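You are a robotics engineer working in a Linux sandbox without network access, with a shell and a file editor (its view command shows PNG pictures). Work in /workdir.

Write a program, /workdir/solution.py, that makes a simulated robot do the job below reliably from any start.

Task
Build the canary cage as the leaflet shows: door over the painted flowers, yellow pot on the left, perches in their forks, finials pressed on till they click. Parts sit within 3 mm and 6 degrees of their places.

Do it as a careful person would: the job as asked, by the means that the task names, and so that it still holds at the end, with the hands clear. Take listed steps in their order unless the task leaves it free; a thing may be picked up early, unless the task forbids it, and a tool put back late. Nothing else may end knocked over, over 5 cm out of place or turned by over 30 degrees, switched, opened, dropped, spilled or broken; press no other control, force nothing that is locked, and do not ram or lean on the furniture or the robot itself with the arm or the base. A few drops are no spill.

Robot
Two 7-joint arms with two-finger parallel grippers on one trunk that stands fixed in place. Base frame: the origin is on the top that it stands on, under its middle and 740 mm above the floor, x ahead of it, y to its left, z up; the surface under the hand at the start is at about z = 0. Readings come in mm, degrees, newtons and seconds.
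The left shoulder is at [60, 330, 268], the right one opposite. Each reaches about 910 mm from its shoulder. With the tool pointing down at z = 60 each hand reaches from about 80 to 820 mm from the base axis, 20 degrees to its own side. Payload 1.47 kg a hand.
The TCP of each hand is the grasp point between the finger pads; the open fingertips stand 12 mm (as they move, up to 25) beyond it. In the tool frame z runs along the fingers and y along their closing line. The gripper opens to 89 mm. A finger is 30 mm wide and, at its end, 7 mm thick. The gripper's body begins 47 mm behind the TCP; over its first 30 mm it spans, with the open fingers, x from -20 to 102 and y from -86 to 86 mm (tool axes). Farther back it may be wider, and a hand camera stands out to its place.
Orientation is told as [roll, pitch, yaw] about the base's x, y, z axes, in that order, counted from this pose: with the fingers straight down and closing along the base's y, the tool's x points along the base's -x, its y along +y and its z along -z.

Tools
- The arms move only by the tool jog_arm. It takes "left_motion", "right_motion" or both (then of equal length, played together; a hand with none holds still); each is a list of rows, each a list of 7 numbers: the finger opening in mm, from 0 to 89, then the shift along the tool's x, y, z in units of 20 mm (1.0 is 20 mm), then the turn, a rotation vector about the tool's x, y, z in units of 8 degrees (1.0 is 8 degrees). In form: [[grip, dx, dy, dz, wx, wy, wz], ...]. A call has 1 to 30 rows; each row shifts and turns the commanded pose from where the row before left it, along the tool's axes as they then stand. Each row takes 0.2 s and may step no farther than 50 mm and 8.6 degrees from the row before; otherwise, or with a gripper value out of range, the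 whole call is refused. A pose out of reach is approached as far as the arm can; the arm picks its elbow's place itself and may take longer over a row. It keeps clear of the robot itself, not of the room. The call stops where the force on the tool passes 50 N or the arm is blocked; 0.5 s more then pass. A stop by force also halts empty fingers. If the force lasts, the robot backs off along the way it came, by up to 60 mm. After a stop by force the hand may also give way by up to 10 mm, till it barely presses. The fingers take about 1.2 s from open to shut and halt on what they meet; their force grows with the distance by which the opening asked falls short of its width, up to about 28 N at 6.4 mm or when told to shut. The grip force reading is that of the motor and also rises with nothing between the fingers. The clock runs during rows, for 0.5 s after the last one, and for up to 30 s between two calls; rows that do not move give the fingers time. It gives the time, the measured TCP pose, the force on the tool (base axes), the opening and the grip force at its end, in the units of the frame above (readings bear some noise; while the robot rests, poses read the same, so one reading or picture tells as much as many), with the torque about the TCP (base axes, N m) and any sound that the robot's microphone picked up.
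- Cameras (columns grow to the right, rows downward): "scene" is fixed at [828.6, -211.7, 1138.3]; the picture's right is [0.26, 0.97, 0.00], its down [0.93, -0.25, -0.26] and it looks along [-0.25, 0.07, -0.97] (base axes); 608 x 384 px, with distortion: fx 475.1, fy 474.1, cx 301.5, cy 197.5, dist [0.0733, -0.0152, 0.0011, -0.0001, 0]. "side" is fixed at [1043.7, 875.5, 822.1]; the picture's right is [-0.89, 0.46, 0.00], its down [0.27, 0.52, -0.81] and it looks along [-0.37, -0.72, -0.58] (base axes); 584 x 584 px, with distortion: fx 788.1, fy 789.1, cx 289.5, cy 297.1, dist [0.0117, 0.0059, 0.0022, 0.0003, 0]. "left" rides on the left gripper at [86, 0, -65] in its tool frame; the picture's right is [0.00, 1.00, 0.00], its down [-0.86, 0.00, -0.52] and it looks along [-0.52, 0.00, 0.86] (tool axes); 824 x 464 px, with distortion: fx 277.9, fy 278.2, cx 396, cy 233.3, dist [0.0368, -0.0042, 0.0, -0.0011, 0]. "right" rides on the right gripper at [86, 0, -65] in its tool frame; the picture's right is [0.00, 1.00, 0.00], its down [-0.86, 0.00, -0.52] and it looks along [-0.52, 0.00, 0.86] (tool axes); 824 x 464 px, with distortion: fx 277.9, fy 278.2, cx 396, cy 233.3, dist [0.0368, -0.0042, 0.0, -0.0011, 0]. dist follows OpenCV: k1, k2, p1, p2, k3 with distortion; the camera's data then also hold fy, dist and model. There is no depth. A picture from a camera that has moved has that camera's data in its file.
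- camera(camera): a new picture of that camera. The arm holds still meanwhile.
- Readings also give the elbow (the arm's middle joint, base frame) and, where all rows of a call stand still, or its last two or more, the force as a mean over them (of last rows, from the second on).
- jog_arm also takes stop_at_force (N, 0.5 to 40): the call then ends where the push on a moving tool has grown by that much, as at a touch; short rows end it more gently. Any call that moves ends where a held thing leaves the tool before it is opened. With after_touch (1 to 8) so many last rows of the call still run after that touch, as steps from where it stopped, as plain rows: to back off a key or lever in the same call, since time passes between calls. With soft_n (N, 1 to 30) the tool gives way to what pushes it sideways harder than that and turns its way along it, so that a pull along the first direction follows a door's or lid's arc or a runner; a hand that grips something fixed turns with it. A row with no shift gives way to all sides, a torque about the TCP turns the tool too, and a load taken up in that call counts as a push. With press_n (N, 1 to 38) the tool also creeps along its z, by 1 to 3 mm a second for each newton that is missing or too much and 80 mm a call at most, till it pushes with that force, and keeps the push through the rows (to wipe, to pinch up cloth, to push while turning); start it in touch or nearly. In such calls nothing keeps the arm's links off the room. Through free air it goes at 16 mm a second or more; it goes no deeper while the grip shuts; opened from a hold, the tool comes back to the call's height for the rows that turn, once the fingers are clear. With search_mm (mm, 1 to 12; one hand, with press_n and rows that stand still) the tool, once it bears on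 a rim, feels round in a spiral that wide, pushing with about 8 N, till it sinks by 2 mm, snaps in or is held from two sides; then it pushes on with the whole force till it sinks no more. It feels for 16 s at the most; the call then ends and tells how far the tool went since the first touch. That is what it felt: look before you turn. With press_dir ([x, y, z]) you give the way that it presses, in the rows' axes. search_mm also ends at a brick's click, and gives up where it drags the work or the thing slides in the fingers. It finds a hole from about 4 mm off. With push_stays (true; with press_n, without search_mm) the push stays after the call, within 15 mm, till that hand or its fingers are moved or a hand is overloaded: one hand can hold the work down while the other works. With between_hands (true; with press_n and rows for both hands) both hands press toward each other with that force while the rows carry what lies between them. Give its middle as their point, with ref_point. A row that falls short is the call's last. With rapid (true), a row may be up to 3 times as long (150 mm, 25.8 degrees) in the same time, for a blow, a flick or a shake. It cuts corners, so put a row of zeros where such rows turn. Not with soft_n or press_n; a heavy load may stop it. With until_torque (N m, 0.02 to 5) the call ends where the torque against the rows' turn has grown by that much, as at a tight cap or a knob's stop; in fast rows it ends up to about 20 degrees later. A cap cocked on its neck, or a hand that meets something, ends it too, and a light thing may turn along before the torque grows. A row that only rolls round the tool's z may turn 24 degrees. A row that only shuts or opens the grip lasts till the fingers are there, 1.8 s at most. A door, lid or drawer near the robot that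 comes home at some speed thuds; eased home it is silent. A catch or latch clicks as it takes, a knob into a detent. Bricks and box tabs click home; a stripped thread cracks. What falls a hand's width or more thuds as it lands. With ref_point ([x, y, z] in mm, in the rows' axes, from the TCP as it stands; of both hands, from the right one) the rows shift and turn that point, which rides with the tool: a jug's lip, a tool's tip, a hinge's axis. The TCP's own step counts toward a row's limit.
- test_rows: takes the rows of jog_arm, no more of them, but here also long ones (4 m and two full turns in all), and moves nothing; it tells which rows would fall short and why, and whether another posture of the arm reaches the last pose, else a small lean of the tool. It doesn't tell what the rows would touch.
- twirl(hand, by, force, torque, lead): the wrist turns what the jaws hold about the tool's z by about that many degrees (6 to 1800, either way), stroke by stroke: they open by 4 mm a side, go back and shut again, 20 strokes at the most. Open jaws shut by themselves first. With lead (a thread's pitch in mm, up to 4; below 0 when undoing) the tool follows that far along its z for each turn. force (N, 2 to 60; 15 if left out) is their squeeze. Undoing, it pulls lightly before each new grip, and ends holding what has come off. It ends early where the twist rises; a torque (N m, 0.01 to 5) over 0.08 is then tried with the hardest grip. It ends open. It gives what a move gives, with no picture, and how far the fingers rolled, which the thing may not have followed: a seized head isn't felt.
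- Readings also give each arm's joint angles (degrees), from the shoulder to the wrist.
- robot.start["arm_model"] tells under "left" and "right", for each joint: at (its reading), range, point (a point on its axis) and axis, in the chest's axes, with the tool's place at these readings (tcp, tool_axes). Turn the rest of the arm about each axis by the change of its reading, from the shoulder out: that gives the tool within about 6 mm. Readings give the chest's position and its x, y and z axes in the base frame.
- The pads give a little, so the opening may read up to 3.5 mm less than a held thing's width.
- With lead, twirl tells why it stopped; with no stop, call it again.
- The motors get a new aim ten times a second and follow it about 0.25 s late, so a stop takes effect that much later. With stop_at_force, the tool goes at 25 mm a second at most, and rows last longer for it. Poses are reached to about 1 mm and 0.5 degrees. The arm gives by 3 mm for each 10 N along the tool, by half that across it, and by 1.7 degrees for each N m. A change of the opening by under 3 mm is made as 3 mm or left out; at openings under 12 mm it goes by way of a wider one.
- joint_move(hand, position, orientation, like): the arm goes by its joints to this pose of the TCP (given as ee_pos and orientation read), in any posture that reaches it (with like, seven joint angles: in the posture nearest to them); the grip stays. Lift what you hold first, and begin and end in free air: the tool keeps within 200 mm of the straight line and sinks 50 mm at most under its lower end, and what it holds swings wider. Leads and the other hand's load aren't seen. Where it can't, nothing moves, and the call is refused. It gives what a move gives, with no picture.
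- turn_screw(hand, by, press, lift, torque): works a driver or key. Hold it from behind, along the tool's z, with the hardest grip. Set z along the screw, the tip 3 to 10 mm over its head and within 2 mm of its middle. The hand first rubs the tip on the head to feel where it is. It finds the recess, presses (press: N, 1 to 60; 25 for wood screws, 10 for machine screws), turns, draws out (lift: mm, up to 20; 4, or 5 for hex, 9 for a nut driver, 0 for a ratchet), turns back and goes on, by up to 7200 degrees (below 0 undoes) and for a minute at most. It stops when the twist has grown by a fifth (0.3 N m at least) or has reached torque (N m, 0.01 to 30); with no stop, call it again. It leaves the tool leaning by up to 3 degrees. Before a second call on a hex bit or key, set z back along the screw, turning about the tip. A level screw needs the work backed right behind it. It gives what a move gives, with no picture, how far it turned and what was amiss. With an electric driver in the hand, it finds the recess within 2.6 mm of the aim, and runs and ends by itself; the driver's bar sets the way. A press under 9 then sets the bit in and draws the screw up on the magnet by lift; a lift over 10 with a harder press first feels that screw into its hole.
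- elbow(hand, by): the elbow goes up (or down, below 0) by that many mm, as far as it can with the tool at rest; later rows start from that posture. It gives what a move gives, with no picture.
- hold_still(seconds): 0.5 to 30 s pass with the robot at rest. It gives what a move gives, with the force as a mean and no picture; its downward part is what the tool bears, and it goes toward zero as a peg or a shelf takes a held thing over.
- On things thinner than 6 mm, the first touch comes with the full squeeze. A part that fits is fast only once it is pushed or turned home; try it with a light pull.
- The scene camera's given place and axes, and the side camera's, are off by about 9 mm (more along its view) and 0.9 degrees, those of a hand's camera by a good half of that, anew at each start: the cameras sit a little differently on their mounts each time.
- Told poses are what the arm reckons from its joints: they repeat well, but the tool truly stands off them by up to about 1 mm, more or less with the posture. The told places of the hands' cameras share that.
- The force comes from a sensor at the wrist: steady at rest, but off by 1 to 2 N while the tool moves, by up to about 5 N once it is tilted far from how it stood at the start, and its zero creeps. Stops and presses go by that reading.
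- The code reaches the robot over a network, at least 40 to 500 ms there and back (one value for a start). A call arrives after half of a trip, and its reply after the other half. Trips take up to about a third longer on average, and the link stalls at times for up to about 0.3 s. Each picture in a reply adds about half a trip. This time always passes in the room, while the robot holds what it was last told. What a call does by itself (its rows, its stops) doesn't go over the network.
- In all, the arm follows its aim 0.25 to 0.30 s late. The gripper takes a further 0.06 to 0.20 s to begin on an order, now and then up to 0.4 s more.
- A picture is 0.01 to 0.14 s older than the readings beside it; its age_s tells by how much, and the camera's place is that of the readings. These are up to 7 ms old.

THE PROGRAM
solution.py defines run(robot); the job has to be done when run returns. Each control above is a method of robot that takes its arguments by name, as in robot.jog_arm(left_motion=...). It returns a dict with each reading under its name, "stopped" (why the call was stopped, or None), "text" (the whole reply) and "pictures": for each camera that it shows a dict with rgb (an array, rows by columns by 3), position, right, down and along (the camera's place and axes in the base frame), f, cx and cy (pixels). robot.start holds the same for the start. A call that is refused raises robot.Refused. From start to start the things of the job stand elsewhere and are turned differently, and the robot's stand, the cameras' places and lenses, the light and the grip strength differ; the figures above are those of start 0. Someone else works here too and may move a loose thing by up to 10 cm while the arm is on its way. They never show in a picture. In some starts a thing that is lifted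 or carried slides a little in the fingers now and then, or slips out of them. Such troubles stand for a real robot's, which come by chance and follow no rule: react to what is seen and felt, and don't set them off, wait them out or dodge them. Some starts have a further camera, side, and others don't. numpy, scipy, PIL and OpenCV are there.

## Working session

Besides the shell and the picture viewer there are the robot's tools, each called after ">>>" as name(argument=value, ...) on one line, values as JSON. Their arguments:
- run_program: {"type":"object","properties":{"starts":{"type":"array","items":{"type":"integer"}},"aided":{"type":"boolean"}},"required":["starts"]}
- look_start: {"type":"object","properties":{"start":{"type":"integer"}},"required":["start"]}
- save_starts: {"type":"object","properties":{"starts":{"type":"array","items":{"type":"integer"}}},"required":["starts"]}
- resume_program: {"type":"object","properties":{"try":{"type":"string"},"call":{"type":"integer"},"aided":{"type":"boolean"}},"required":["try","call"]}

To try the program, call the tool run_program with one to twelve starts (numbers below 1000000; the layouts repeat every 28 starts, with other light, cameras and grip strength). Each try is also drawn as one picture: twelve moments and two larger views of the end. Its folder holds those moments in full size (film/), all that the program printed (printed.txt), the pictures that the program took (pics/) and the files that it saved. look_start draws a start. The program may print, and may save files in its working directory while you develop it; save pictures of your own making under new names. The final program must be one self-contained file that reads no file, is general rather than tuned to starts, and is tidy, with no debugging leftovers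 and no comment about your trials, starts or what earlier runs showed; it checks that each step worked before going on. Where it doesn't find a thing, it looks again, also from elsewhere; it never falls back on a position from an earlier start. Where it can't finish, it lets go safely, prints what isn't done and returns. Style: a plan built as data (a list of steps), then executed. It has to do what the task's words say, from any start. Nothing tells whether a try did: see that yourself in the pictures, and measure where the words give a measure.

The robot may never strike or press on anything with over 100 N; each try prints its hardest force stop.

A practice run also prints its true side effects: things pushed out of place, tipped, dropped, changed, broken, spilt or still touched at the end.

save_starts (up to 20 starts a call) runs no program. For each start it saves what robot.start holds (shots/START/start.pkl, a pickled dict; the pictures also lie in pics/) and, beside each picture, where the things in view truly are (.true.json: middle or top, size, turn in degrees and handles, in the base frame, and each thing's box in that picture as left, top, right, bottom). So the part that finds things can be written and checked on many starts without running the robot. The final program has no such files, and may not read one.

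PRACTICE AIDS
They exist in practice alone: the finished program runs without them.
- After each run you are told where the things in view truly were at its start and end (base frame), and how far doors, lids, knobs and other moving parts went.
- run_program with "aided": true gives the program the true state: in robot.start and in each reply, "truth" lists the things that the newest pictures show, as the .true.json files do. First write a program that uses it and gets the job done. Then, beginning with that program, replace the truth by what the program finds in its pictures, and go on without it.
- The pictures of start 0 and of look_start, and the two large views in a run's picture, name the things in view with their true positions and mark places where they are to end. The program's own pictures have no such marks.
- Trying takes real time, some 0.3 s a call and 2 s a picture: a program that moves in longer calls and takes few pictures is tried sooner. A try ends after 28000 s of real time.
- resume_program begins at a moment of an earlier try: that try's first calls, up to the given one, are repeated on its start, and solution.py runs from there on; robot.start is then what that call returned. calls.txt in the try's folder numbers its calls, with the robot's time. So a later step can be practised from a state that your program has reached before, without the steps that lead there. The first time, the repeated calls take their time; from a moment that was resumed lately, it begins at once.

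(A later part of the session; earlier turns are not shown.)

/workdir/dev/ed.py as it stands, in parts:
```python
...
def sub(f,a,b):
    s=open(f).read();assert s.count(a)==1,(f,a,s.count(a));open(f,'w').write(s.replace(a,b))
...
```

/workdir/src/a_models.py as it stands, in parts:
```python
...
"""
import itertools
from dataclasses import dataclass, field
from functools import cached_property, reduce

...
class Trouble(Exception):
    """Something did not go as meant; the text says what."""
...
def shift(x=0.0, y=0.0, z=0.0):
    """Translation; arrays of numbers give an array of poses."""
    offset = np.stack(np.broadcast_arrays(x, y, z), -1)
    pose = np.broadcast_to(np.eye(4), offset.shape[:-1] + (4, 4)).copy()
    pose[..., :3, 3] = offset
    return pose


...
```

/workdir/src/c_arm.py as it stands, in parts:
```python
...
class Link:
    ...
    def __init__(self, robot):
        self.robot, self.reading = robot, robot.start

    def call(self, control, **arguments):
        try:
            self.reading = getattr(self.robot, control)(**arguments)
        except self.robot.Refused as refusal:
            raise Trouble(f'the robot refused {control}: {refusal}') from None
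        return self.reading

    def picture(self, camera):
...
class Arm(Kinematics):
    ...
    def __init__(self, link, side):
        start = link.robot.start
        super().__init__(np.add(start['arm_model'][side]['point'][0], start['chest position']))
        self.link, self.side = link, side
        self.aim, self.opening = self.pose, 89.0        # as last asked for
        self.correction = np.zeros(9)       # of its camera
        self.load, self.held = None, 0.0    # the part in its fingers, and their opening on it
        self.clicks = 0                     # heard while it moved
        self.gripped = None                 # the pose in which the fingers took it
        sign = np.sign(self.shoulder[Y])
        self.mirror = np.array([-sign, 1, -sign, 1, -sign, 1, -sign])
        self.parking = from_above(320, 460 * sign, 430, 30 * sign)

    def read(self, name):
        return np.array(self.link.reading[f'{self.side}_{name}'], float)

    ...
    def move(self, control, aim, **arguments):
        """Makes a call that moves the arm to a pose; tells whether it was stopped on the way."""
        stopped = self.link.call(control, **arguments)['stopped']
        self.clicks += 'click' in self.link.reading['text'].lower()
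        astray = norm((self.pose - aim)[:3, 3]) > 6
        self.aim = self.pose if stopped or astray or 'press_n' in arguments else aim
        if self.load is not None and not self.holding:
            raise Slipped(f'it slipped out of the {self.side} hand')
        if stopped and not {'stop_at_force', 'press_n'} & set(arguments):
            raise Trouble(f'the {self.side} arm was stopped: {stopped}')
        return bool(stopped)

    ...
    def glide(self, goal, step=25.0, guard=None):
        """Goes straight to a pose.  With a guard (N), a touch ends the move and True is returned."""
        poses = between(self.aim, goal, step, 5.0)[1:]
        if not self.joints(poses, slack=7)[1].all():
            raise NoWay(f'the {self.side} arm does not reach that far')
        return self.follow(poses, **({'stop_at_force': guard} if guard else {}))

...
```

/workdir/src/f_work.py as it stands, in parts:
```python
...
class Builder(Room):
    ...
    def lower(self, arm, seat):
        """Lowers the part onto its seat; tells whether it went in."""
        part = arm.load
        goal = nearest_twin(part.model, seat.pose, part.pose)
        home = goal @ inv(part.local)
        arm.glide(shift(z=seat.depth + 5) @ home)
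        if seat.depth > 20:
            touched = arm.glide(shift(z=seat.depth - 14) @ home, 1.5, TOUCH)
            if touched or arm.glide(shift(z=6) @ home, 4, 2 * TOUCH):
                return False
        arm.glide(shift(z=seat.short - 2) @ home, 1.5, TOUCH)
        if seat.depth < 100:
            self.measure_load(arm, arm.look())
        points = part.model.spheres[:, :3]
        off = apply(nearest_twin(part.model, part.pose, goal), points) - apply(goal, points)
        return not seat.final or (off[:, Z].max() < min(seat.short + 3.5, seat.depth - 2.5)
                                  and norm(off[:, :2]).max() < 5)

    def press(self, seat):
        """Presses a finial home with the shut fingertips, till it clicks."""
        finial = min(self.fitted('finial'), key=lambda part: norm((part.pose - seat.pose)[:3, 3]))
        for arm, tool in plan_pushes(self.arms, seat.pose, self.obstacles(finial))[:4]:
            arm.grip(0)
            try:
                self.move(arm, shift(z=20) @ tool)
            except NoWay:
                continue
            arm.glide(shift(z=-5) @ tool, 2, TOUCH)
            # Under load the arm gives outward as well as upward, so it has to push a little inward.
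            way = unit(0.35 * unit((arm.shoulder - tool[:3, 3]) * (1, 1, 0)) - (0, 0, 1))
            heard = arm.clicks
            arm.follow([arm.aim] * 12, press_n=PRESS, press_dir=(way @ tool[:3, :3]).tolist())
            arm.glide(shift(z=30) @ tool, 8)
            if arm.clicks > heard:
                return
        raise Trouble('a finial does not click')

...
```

```bash
cd /workdir && cat src/b_vision.py; cat build.sh; cat dev/z_log.py; cat dev/ed.py
```

```text
# -------------------------------------------------------------------------------------- vision

# Ranges of ln(red / green), ln(blue / green) and ln(brightness / that of the table).
COLOURS = {
    'green': [((-1.2, -0.25), (-0.45, -0.02), (-2.0, 1.0))],
    'red': [((0.4, 1.3), (-0.6, 0.05), (-2.0, 1.0))],
    'mat': [((-0.6, -0.13), (0.07, 0.32), (-1.5, 1.0))],
    'blue': [((-1.4, -0.1), (0.31, 1.3), (-2.0, 1.2)), ((-0.3, -0.08), (0.16, 0.4), (0.35, 1.2))],
    'yellow': [((-0.05, 0.35), (-2.2, -0.6), (-2.0, 1.5)), ((-0.02, 0.12), (-0.7, -0.25), (0.2, 1.5))],
    'wood': [((0.08, 0.42), (-0.85, -0.25), (-2.0, 1.5))],
    'bark': [((0.2, 0.7), (-0.5, -0.05), (-1.6, 0.1))],
    'sand': [((-0.09, 0.09), (-0.26, -0.05), (0.1, 1.2))],
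    'grey': [((-0.12, 0.12), (-0.2, 0.1), (-1.0, 1.2))],
    'white': [((-0.12, 0.12), (-0.14, 0.1), (0.25, 1.5))],
    'black': [((-0.3, 0.3), (-0.3, 0.3), (-4.0, -0.4))],
    'table': [((-0.01, 0.2), (-0.34, -0.06), (-0.8, 0.5))],
    'paper': [((-0.14, 0.1), (-0.09, 0.12), (0.0, 1.5))],
}
SOFTNESS = 0.06, 0.05, 0.15
# How far a camera may differ from what is told: place, turn, focal length (%), centre (pixels).
CAMERA_SPREAD = np.array([5, 5, 7, 0.6, 0.6, 0.6, 0.4, 0.8, 0.8])
POSTURE_SPREAD = np.array([0.6, 0.6, 0.6, 0.15, 0.15, 0.15])      # the tool off its told pose
PROFILE_STEP, EDGE_NOISE = 0.5, 0.7     # pixels
BLEED = 0.4                             # pixels by which a whole outline may look wider
TABLE = (50, -780), (950, 780)          # corners of the area in which things are looked for
random = np.random.default_rng(1)


class View:
    """A picture with its camera; for a hand's camera also with the tool's pose and its opening."""

    def __init__(self, picture, correction, tool=None, opening=89.0):
        self.picture, self.tool, self.opening = picture, tool, opening
        self.cover = [] if tool is None else [solid.moved(tool) for solid in finger_solids(opening)]
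        axes = np.array([picture[name] for name in ('right', 'down', 'along')]).T
        self.told = shift(*picture['position'])
        self.told[:3, :3] = Rotation.from_matrix(axes).as_matrix()
        self.correct(correction)
        self.light = cv2.GaussianBlur((picture['rgb'] / np.float32(255)) ** 2, (0, 0), 0.7)
        self.corner = np.array(self.light.shape[1::-1]) - 1
        self.maps = {}

    def correct(self, correction):
        self.correction, self.pose = correction, self.told @ nudge(correction)
        self.eye = self.pose[:3, 3]
        self.focal = np.array([self.picture['f'], self.picture['fy']]) * (1 + correction[6] / 100)
        self.centre = np.array([self.picture['cx'], self.picture['cy']]) - 0.4 + correction[7:]

    def project(self, points):
        local = (points - self.eye) @ self.pose[:3, :3]
        ahead = local[..., Z] > 0.3 * norm(local)
        x, y = np.moveaxis(local[..., :2] / np.maximum(local[..., 2:], 1e-3), -1, 0)
        x, y = np.where(ahead, x, 3.0), np.where(ahead, y, 0.0)
        k1, k2, p1, p2, k3 = self.picture['dist']
        r = np.minimum(x * x + y * y, 4.0)
        bulge = 1 + r * (k1 + r * (k2 + r * k3))
        return self.centre + self.focal * np.stack([
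            x * bulge + 2 * p1 * x * y + p2 * (r + 2 * x * x),
            y * bulge + 2 * p2 * x * y + p1 * (r + 2 * y * y)], -1)

    def inside(self, pixels, border=4):
        return np.all((pixels > border) & (pixels < self.corner - border), -1)

    def sees(self, points, solids):
        seen = self.inside(self.project(points))
        seen[seen] = ~hidden_by(self.cover + list(solids), points[seen], self.eye)
        return seen

    def pick(self, image, pixels):
        """The values of the pixels nearest to these places."""
        column, row = np.moveaxis(np.clip(np.rint(pixels), 0, self.corner).astype(int), -1, 0)
        return image[row, column]

    @cached_property
    def tones(self):
        red, green, blue = np.moveaxis(np.log(np.sqrt(self.light) + 0.016), -1, 0)
        dull = (np.abs(red - green - 0.07) < 0.09) & (np.abs(blue - green + 0.18) < 0.11)
        table = np.percentile(green[dull & (green > -1.7)], 45) if dull.mean() > 0.03 else -0.9
        return red - green, blue - green, green - table

    def colour(self, *names):
        """How well each pixel shows one of the colours, from 0 to 1."""
        for name in set(names) - set(self.maps):
            within = [[np.minimum(tone - low, high - tone) / soft
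                       for tone, (low, high), soft in zip(self.tones, ranges, SOFTNESS)]
                      for ranges in COLOURS[name]]
            self.maps[name] = np.clip(np.min(within, 1).max(0) + 0.5, 0, 1)
        return reduce(np.maximum, [self.maps[name] for name in names])


def anneal(score, starts, spread, count=600):
    """A random search from several starts, in ever smaller steps; gives the best row."""
    for scale in (1, 0.6, 0.35, 0.2, 0.1, 0.05):
        parents = starts[random.integers(len(starts), size=count)]
        trials = np.vstack([starts, parents + scale * spread * random.normal(size=parents.shape)])
        starts = trials[np.argsort(-score(trials, scale))[:max(3, int(24 * scale))]]
    return starts[0]


def likeness(views, model, poses):
    """How well the colours in the pictures agree with the model at each pose; 1 at best."""
    total = 0.0
    for view in views:
        for colour, weight, points in model.marks:
            pixels = view.project(apply(poses, points))
            inside = view.inside(pixels, 0)
            share = np.sum(view.pick(view.colour(colour), pixels) * inside, -1)
            total = total + weight * share / np.maximum(inside.sum(-1), 0.7 * len(points))
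    return total / len(views)


def detect(views, model, solids, near=None, radius=None, count=1, grounds=()):
    """Rough poses in which the pictures may show the model lying, each with its likeness."""
    colour, _, points = model.marks[0]
    step = np.clip(model.size / 12, 3, 16)
    low, high = TABLE if near is None else (near[:2] - radius, near[:2] + radius)
    places = grid(*[np.arange(a, b, step) for a, b in zip(low, high)], [0])
    found = []
    for rest, ground in itertools.product(model.rests + model.leanings, (*model.grounds, *grounds)):
        pivot = apply(rest, points).mean(0)
        spots = places + (0, 0, ground + pivot[Z])
        for view in views:
            scale = view.focal[0] / norm(spots.mean(0) - view.eye) if len(spots) else 0
            blur = np.ones((1 + 2 * int(model.size * scale / 8),) * 2, np.uint8)
            spots = spots[view.pick(cv2.dilate(view.colour(colour), blur), view.project(spots)) > 0.6]
            spots = spots[view.sees(spots, solids)]
        turning = abs(rest[Z, Z]) < 0.99 or not model.round
        yaws = np.arange(0, 360, 30 if model.size < 60 else 8) if turning else [0]
        lying = shift(*-pivot) @ rest

        def score(rows, _=None):
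            return likeness(views, model, flat(*rows.T) @ lying)

        rows = np.c_[np.repeat(spots, len(yaws), 0), np.tile(yaws, len(spots))]
        scores = np.concatenate([score(part) for part in np.array_split(rows, 1 + len(rows) // 5000)])
        for _ in range(count):
            if len(rows):
                best = anneal(score, rows[[scores.argmax()]], np.array([step, step, 0, 6 * turning]), 120)
                found.append((score(best[None])[0], flat(*best) @ lying))
                apart = norm(rows[:, :2] - best[:2]) > model.size / 2
                rows, scores = rows[apart], scores[apart]
    return sorted(found, key=lambda item: -item[0])


def outline(profile, eye):
    """Points that may lie on the outline of a turned surface, with their directions."""
    rows = [circle(r, z, count=int(4 + 2 * r)) for r, z in profile]
    for (r0, z0), (r1, z1) in zip(profile, profile[1:]):
        side = (r0 + (r1 - r0) * (eye[Z] - z0) / (z1 - z0)) / norm(eye[:2])
        for sign in (-1, 1) if abs(side) < 1 else ():
            a = np.arctan2(eye[Y], eye[X]) + sign * np.arccos(side)
            rows.append(line((r0 * np.cos(a), r0 * np.sin(a), z0),
                             (r1 * np.cos(a), r1 * np.sin(a), z1), max(1.5, (z1 - z0) / 20)))
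    return rows


class Edges:
    """Where a picture should show the edges of a model at a pose, and the edges it has there."""

    def __init__(self, view, model, pose, solids):
        eye, own = apply(inv(pose), view.eye[None])[0], model.opaque or model.solids
        rows = np.vstack(model.edges + outline(model.profile, eye))
        sharp = np.arange(len(rows)) < sum(map(len, model.edges))
        points, rays = rows[:, :3], unit(rows[:, :3] - eye)
        aside = np.cross(rays, rows[:, 3:])
        keep = (norm(aside) > 0.1) & ~hidden_by(own, points, eye)
        keep[keep] = view.sees(apply(pose, points[keep]), solids)
        points, rays, aside = points[keep], rays[keep], unit(aside[keep])
        filled = [hidden_by(own, eye + 9 * (points + 1.2 * sign * aside - eye), eye, 0) for sign in (1, -1)]
        inward = filled[0] * 1 - filled[1]
        keep = np.flatnonzero(sharp[keep] | (inward != 0))
        cells = np.floor(view.project(apply(pose, points[keep])) / 1.5)
        keep = keep[np.unique(cells @ (1, 4096), return_index=True)[1]]
        self.view, self.model, self.pose, self.points = view, model, pose, points[keep]
        shaded = view.tool is not None and norm((view.tool - pose)[:3, 3]) < 40
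        self.tint = min(model.tint, 0.2) if shaded else model.tint
        self.outer = inward[keep] != 0      # on the outline; `across` then points into the model
        self.pixels = view.project(apply(pose, self.points))
        along = unit(view.project(apply(pose, self.points + np.cross(aside, rays)[keep])) - self.pixels)
        self.along, self.across = along, along[:, ::-1] * (-1, 1) * np.where(inward[keep] < 0, -1, 1)[:, None]

    def offsets(self, pose):
        """How far across itself each edge is moved in the picture by another pose."""
        return np.sum((self.view.project(apply(pose, self.points)) - self.pixels) * self.across, -1)

    def scan(self, reach):
        """Looks across each edge for steps in the light that have the model's colour on a side."""
        self.steps = PROFILE_STEP * np.arange(-int(reach / PROFILE_STEP), int(reach / PROFILE_STEP) + 1)
        self.strength = self.place = np.zeros((0, len(self.steps)))
        if not len(self.points):
            return self
        wide = np.r_[self.steps[0] + PROFILE_STEP * np.arange(-4, 0), self.steps,
                     self.steps[-1] + PROFILE_STEP * np.arange(1, 5)]
        places = self.pixels[:, None] + self.across[:, None] * wide[:, None]
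        light = sum(cv2.remap(self.view.light, (places + k * self.along[:, None]).astype(np.float32),
                              None, cv2.INTER_LINEAR, borderMode=cv2.BORDER_REPLICATE)
                    for k in (-1, 0, 1))
        slope = norm(light[:, 2:] - light[:, :-2])
        before, at, after = slope[:, 2:-4], slope[:, 3:-3], slope[:, 4:-2]
        contrast = norm(light[:, 8:] - light[:, :-8]) / (norm(light[:, 8:] + light[:, :-8]) + 0.03)
        colour = self.view.pick(self.view.colour(*self.model.colours), places)
        within, beside = colour[:, 8:], colour[:, :-8]
        if self.model is FINIAL:        # in shade it is known only by being brighter than the ground
            brighter = light[:, 8:, 0] > light[:, :-8, 0]
            within, beside = np.maximum(within, 0.6) * brighter, beside * 0.7
        fitting = np.where(self.outer[:, None], within * (1 - 0.6 * beside), np.maximum(within, beside))
        peak = (at > before) & (at >= after)
        self.strength = peak * np.clip(contrast / 0.1 - 0.3, 0, 1) * (1 - self.tint * (1 - fitting))
        self.place = self.steps + PROFILE_STEP / 2 * (before - after) / np.minimum(
            before - 2 * at + after, -1e-9)
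        return self

    def nearness(self, blur):
        """For each place across each edge, how near and how clear a step is, from 0 to 1."""
        gaps = (self.steps[:, None] - self.steps) / blur
        return np.minimum(self.strength @ np.exp(-gaps ** 2 / 2), 1)

    def match(self, blur):
        """The offset of the step that each edge is taken to be, and a weight for it."""
        weights = self.strength * np.exp(-np.minimum(self.place / blur, 20) ** 2 / 2)
        rows, best = np.arange(len(weights)), weights.argmax(1)
        return np.clip(self.place[rows, best], -20, 20), weights[rows, best]


@dataclass
class Fit:
    pose: np.ndarray
    support: float      # share of the expected edges that the pictures show
    count: int          # of the expected edge points


def fit(views, model, pose, solids, spread, frame=None, riders=()):
    """Moves a model to where its edges agree with the pictures.

    `spread` tells how far the pose may be off, in shifts and turns about the axes of `frame`.
    `riders` are further models that move with it, each with its pose on it.
    """
    if frame is None:
        frame = shift(*apply(pose, model.middle[None])[0])
    spread, six = np.array(spread, float), np.zeros(6)
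    pieces = [(model, np.eye(4)), *riders]

    def posed(values):
        return frame @ nudge(values * spread) @ inv(frame) @ pose

    def sighted():
        now, edges = posed(six), []
        for piece, local in pieces:
            screens = solids + [solid.moved(now @ place) for other, place in pieces
                                if place is not local for solid in other.opaque or other.solids]
            edges += [Edges(view, piece, now @ local, screens) for view in views]
        moves = [posed(six + 0.01 * step) @ inv(now) for step in np.eye(6)]
        slopes = [np.concatenate([e.offsets(move @ e.pose) for e in edges]) for move in moves]
        return edges, np.array(slopes).T * 100

    for width in (1.0, 0.3):
        edges, slopes = sighted()
        if len(slopes) < 6:
            return Fit(pose, 0.0, 0)
        sway = width * np.percentile(norm(slopes), 70)
        reach = np.clip(4 * sway, 4, 70)
        edges, rows, tables = [e.scan(reach) for e in edges], np.arange(len(slopes)), {}

        def score(trials, scale):
            blur = max(0.7, 0.3 * scale * sway)
            if blur not in tables:
                tables[blur] = np.vstack([e.nearness(blur) for e in edges])
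            index = np.rint((trials @ slopes.T - edges[0].steps[0]) / PROFILE_STEP).astype(int)
            values = tables[blur][rows, np.clip(index, 0, len(edges[0].steps) - 1)]
            return values.mean(1) - 0.006 * np.sum((six + trials) ** 2, 1)

        six = six + anneal(score, np.zeros((1, 6)), width * np.ones(6), 2500)
    for blur in (1.5, 1.0, 0.7, 0.6):
        edges, slopes = sighted()
        offsets, weights = np.hstack([e.scan(4).match(blur) for e in edges])
        slopes = np.c_[slopes, BLEED * np.concatenate([e.outer for e in edges])]
        normal = slopes.T * weights / EDGE_NOISE ** 2
        six = six + np.linalg.solve(normal @ slopes + np.eye(7), normal @ offsets - np.r_[six, 0])[:6]
    return Fit(posed(six), weights.mean() if len(weights) else 0.0, len(weights))


def recognise(views, model, solids, near, radius, grounds=(), guesses=()):
    """The fits of a thing near a place, each with a score; the best comes first.

    `grounds` are heights of further tops that it may lie on, `guesses` poses that it may have.
    """
    def scored(pose, spread, handicap=0.0):
        found = fit(views, model, pose, solids, spread)
        evidence = found.support * found.count / (found.count + 12)
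        return evidence + likeness(views, model, found.pose) / 2 - handicap, found

    count = 1 if radius < model.size else 3
    results = [scored(guess, (3, 3, 1, 1.5, 1.5, 2)) for guess in guesses]
    for _, rough in detect(views, model, solids, near, radius, count, grounds)[:8 * count]:
        middle = shift(*apply(rough, model.middle[None])[0])
        lying = abs(rough[Z, Z]) < 0.5
        for pose in (rough, middle @ turn(Z, 180) @ inv(middle) @ rough)[:1 + lying]:
            results.append(scored(pose, (4, 4, 0.5, 0.5, 0.5, min(1500 / model.size, 25))))
    results.sort(key=lambda item: -item[0])
    if len(views) > 1:      # it may lean on something
        results += [scored(found.pose, (4, 4, 4, 10, 10, 10), 0.07) for _, found in results[:6]]
    return sorted(results, key=lambda item: -item[0])


def calibrate(views, base):
    """Finds the correction of a hand's camera from its pictures of the base and the fingertips.

    Gives the correction, the pose at which this arm sees the base, and the misfit in pixels.
    """
    model, tool, sets = base.model, views[0].tool, []
    for view in views:
        pose = base.pose
        for _, rough in detect([view], model, [], base.middle, 45)[:1]:
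            pose = nearest_twin(model, rough, pose)
        sets.append(Edges(view, model, fit([view], model, pose, [], (5, 5, 5, 1, 1, 2)).pose, []).scan(4))
    spread = np.r_[CAMERA_SPREAD, 30, 30, 5, np.tile(POSTURE_SPREAD, len(views))]

    def arrange(values):
        camera, (x, y, yaw), errors = np.split(values * spread, [9, 12])
        for view in views:
            view.correct(camera)
        return base.pose @ flat(x, y, 0, yaw), errors.reshape(-1, 6)

    def gaps(values):
        pose, errors = arrange(values)
        poses = [pose @ nudge(error) for error in errors] + [tool]
        return np.concatenate([(edges.offsets(pose) - offsets)[weights > 0.3]
                               for edges, pose, (offsets, weights) in zip(sets, poses, matches)])

    def residuals(values, scale):
        gap = gaps(values)
        return np.r_[np.sign(gap) * scale * np.sqrt(np.log1p((gap / scale) ** 2)), values / 2]

    values = np.zeros(len(spread))
    for last in (False, True):
        matches = [edges.match(1.2) for edges in sets]
        for scale in (20, 2, 0.5):
            values = least_squares(residuals, values, args=(scale,)).x
        pose = arrange(values)[0]
        if not last:
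            views[0].cover = []
            seen = fit(views[:1], FINGERS, tool, [], (2, 2, 2, 0, 0, 0), tool).pose
            sets.append(Edges(views[0], FINGERS, seen, []).scan(4))
    return views[0].correction, pose, np.median(np.abs(gaps(values)))


def flower_contrast(view, pose, solids):
    """How much redder than the paint beside them the flowers' places look; None if hidden."""
    flowers = grid(np.add.outer((-28, 0, 28), (-5, 0, 5)).ravel(), [-90.6], (13, 18, 23))
    bare = grid((-90, -75, -60, 60, 75, 90), [-90.6], (13, 18, 23))
    reds = []
    for points in (apply(pose, flowers), apply(pose, bare)):
        seen = view.sees(points, solids)
        if seen.mean() < 0.45:
            return None
        reds.append(np.median(view.pick(view.light, view.project(points[seen]))[:, 0]))
    return np.log((reds[0] + 0.002) / (reds[1] + 0.002))


def nearest_twin(model, pose, like):
    """Of the poses in which the model looks as it does at `pose`, the one most like `like`."""
    twins = pose @ model.symmetry
    twin = twins[np.sum(twins[:, :3, :3] * like[:3, :3], (1, 2)).argmax()]
    return twin @ turn(Z, as_six(inv(twin) @ like)[5]) if model.round else twin
#!/bin/bash
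# usage: build.sh final | build.sh dev [last step] | build.sh resume RUNDIR STEP [last step]
cd /workdir
cat src/*.py > solution.py
if [ "$1" = dev ]; then cat dev/z_log.py >> solution.py; echo "_RESUME=None;_LAST=${2:-None};_OVERLAYS=${OV:-1}" >> solution.py; fi
if [ "$1" = resume ]; then cat dev/z_log.py >> solution.py; python -c "
import pickle,sys
b=open('runs/$2/st/$3.pkl','rb').read();print('_RESUME=',b,';_LAST=${4:-None};_OVERLAYS=1');print('resume at call',pickle.loads(b)['n'],file=sys.stderr)" >> solution.py; fi
python -c "exec(open('/workdir/solution.py').read().replace(\"open('log.txt', 'w')\",'None').replace(\"open('fits.pkl', 'wb')\",'None'))"


# ======================= dev only =======================
import sys as _sys, time as _time, pickle as _pickle, os as _os, traceback as _tb
np.set_printoptions(precision=1, suppress=True, linewidth=200)
_L = open('log.txt', 'w'); _S = {'n': 0, 'pic': 0, 'b': None, 'ov': 0}
_FITS = open('fits.pkl', 'wb')
def _log(*a): print(*a, file=_L, flush=True)
def _desc(p): return '(%.1f %.1f %.1f|%.1f|%s)' % (*p[:3, 3], np.degrees(np.arctan2(p[1, 0], p[0, 0])), np.round(p[:3, 2], 2).tolist())
def _name(model):
    for p in _S['b'].parts.values():
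        if p.model is model: return p.name.split()[0] if model in () or p.name[-1].isdigit() else p.name
    return '?'
_call = Link.call
def _c(self, control, **k):
    _S['n'] += 1
    r = _call(self, control, **k)
    side = k.get('hand') or ('left' if 'left_motion' in k else 'right' if 'right_motion' in k else None)
    if side:
        n = len(k.get(side + '_motion', []))
        opt = {a: b for a, b in k.items() if a in ('stop_at_force', 'press_n', 'search_mm', 'soft_n')}
        snd = [l[:120] for l in r['text'].split('\n') if 'sound' in l.lower() or 'click' in l or 'thud' in l]
        if 'press_n' in k: open('press.txt', 'a').write(r['text'] + '\n\n')
        _log('   #%d t%.0f %s %s%s %s w%.1f F%s j3=%.0f' % (_S['n'], r['time'], control[:3], side[0], n or '', np.array(r[side + '_ee_pos']), r[side + '_grip_width'], np.array(r[side + '_contact_force']), r[side + '_joint angles'][2]), opt or '', r['stopped'] or '', snd or '')
    return r
Link.call = _c
def _p(self, camera):
    _S['n'] += 1; _S['pic'] += 1
    r = self.robot.camera(camera=camera); _S['truth'] = r.get('truth')
    pic = r['pictures'][camera]; pic['n'] = _S['n']; pic['k'] = _S['pic']
    return pic
Link.picture = _p
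def _truth(model, pose):
    T = _S.get('truth'); T = T.get('things') if isinstance(T, dict) else T
    if not T: return ''
    P = np.vstack([apply(s.pose, grid(*[(-h, h) for h in s.half])) for s in model.solids]); c = apply(pose, ((P.min(0) + P.max(0)) / 2)[None])[0]
    t = min(T, key=lambda t: norm(t['centre'] - c))
    return 'T%s t%s' % (t['centre'] - c, t['tilt']) if norm(t['centre'] - c) < 30 else ''
_fit = fit
def fit(views, model, pose, solids, spread, frame=None, riders=()):
    t = _time.process_time(); r = _fit(views, model, pose, solids, spread, frame, riders)
    who = _sys._getframe(1).f_code.co_name; up = _sys._getframe(2).f_code.co_name
    if who[0] == '<': who, up = up, _sys._getframe(3).f_code.co_name
    if who == 'measure_load': who += str(_sys._getframe(1).f_locals['slide'][0])
    if who not in ('scored', 'calibrate') or 'self' in _sys._getframe(1).f_locals:
        fr = shift(*apply(pose, model.middle[None])[0]) if frame is None else frame
        _log('  fit %s<%s %s pics%s sup %.2f n%d d%s -> %s %.1fs' % (who, up, _name(model), [v.picture['n'] for v in views], r.support, r.count, as_six(inv(fr) @ r.pose @ inv(pose) @ fr), _desc(r.pose), _time.process_time() - t), _truth(model, r.pose))
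        _pickle.dump(dict(who=who, up=up, name=_name(model), pose=pose, solids=[(s.pose, s.half, s.round) for s in solids], spread=spread, frame=frame, riders=[(_name(m), l) for m, l in riders], views=[(v.picture['n'], v.picture['k'], v.correction, v.tool, getattr(v, 'opening', 89)) for v in views], out=r.pose, sup=r.support), _FITS); _FITS.flush()
        if _OVERLAYS and views:
            _S['ov'] += 1; v = views[-1]; im = cv2.resize(v.picture['rgb'][..., ::-1], None, fx=2, fy=2, interpolation=cv2.INTER_CUBIC); us = []
            for m, l in [(model, np.eye(4)), *riders]:
                E = Edges(v, m, r.pose @ l, solids).scan(4); o, w = E.match(.6); us += list(E.pixels)
                for u, ww in zip(E.pixels, w): cv2.circle(im, tuple(int(round(((a + .5) * 2 - .5) * 8)) for a in u), 8, (255, 0, 255) if ww > .4 else (0, 255, 255), -1, cv2.LINE_AA, 3)
            if us:
                lo = np.maximum(np.min(us, 0) * 2 - 70, 0).astype(int); hi = (np.max(us, 0) * 2 + 70).astype(int); im = im[lo[1]:hi[1], lo[0]:hi[0]]
            _os.makedirs('ov', exist_ok=True); cv2.imwrite('ov/%04d_%s_%s.jpg' % (v.picture['n'], who, _name(model).replace(' ', '')), im)
    return r
_rec = recognise
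def recognise(views, model, solids, near, radius, *a, **k):
    t = _time.process_time(); r = _rec(views, model, solids, near, radius, *a, **k)
    _log('  recognise %s pics%s r%d' % (_name(model), [v.picture['n'] for v in views], radius), *['%.2f/%.2f/%d%s' % (s, f.support, f.count, _desc(f.pose)) for s, f in r[:3]], '%.1fs' % (_time.process_time() - t))
    return r
_cal = calibrate
def calibrate(*a):
    r = _cal(*a); _log('  calibrate', np.round(r[0], 2).tolist(), _desc(r[1]), '%.2f' % r[2]); return r
_flo = flower_contrast
def flower_contrast(*a):
    r = _flo(*a); _log('  flowers', r); return r
_pl = plan_leg
def plan_leg(arms, part, *a, **k):
    t = _time.process_time(); r = _pl(arms, part, *a, **k)
    _log(' LEG', part.name, r and '%s %s c%.1f at%s z%s %s>%s' % (r.arm.side, 'final' if r.seat.final else 'rest', r.cost, r.grasp.tool[:3, 3], np.round(r.grasp.tool[:3, 2], 2).tolist(), _desc(r.source), _desc(r.goal)), '%.1fs' % (_time.process_time() - t))
    return r
_ti = Trouble.__init__
def _t(self, *a): _ti(self, *a); _log(' !!', type(self).__name__, *a)
Trouble.__init__ = _t
def _wrap(name):
    f = getattr(Builder, name)
    def g(self, *a, **k):
        _log(' >', name); r = f(self, *a, **k)
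        if r is not None: _log(' <', name, r)
        return r
    setattr(Builder, name, g)
for _n in ('take', 'put', 'lower', 'sits_right', 'locate', 'recover', 'verify'):
    if hasattr(Builder, _n): _wrap(_n)
def _state(b):
    nm = lambda h: None if h is None else getattr(h, 'name', None) or h.side
    return dict(parts={n: (nm(p.holder), p.local, {k: v for k, v in vars(p).items() if k not in ('name', 'model', 'holder', 'local')}) for n, p in b.parts.items()}, arms=[(a.correction, a.opening, a.shoulder) for a in b.arms], scene=b.scene_correction, fence=[(s.pose, s.half) for s in b.fence], n=_S['n'])
def run(robot):
    first = 0
    if _RESUME:
        st = _pickle.loads(_RESUME); first = st['index']; _S['n'] = st['n']
        robot.start.setdefault('arm_model', {s: {'point': [a[2] - robot.start['chest position']]} for s, a in zip(('left', 'right'), st['arms'])})
    b = _S['b'] = Builder(robot); plan = make_plan(b)
    if _RESUME:
        for n, (h, l, more) in st['parts'].items(): b.parts[n].holder, b.parts[n].local = b.parts.get(h), l; vars(b.parts[n]).update(more)
        for a, (c, o, _) in zip(b.arms, st['arms']): a.correction, a.opening = c, o
        b.scene_correction, b.fence = st['scene'], [Solid(*f) for f in st['fence']]
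    t0 = _time.time(); _os.makedirs('st', exist_ok=True)
    for index, (text, action, arguments) in list(enumerate(plan))[first:_LAST]:
        _log('== %d %s  call %d  real %.0f' % (index, text, _S['n'], _time.time() - t0))
        _pickle.dump({**_state(b), 'index': index}, open('st/%d.pkl' % index, 'wb'))
        try: action(*arguments)
        except Trouble as trouble:
            print('Stopped at', text, ':', trouble); return
        except Exception:
            _log(_tb.format_exc()); print('CRASH', text, _tb.format_exc()[-300:]); return
    print('built', _S['n'], 'calls', round(_time.time() - t0), 's')
A,B,C,D,E_,F=['/workdir/src/%s.py'%n for n in('a_models','b_vision','c_arm','d_plan','e_look','f_work')]
def sub(f,a,b):
    s=open(f).read();assert s.count(a)==1,(f,a,s.count(a));open(f,'w').write(s.replace(a,b))
def between(f,a,b,new):
    s=open(f).read();assert s.count(a)==1,(f,a,s.count(a));i=s.index(a);j=len(s) if b is None else s.index(b,i);open(f,'w').write(s[:i]+new+s[j:])
```

```bash
cd /workdir && cat > /tmp/e1.py <<'EOF'
exec(open('dev/ed.py').read())
sub(C,"""        self.robot, self.reading = robot, robot.start
""","""        self.robot, self.reading = robot, robot.start
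        self.clicked = False        # whether something was heard to click home
""")
sub(C,"""            raise Trouble(f'the robot refused {control}: {refusal}') from None
""","""            raise Trouble(f'the robot refused {control}: {refusal}') from None
        self.clicked |= bool(re.search('heard:.*(snap|click)', self.reading['text']))
""")
sub(C,"""        self.clicks = 0                     # heard while it moved
""","")
sub(C,"""        self.clicks += 'click' in self.link.reading['text'].lower()
""","")
sub(A,"import itertools\n","import itertools\nimport re\n")
sub(F,"""            heard = arm.clicks
""","")
sub(F,"""            arm.glide(shift(z=30) @ tool, 8)
            if arm.clicks > heard:
""","""            arm.glide(shift(*-45 * way) @ arm.aim, 8)
            if self.link.clicked:
""")
sub(F,"""        arm.glide(shift(z=seat.depth + 5) @ home)
""","""        self.link.clicked = False
        arm.glide(shift(z=seat.depth + 5) @ home)
""")
sub('/workdir/dev/z_log.py',"if 'sound' in l.lower() or 'click' in l or 'thud' in l]","if 'heard' in l]")
EOF
python /tmp/e1.py && ./build.sh dev; df -h /workdir | tail -1; du -sh runs
```

```text
/dev/vda        252G  2.7G   79G   4% /
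985M	runs
```

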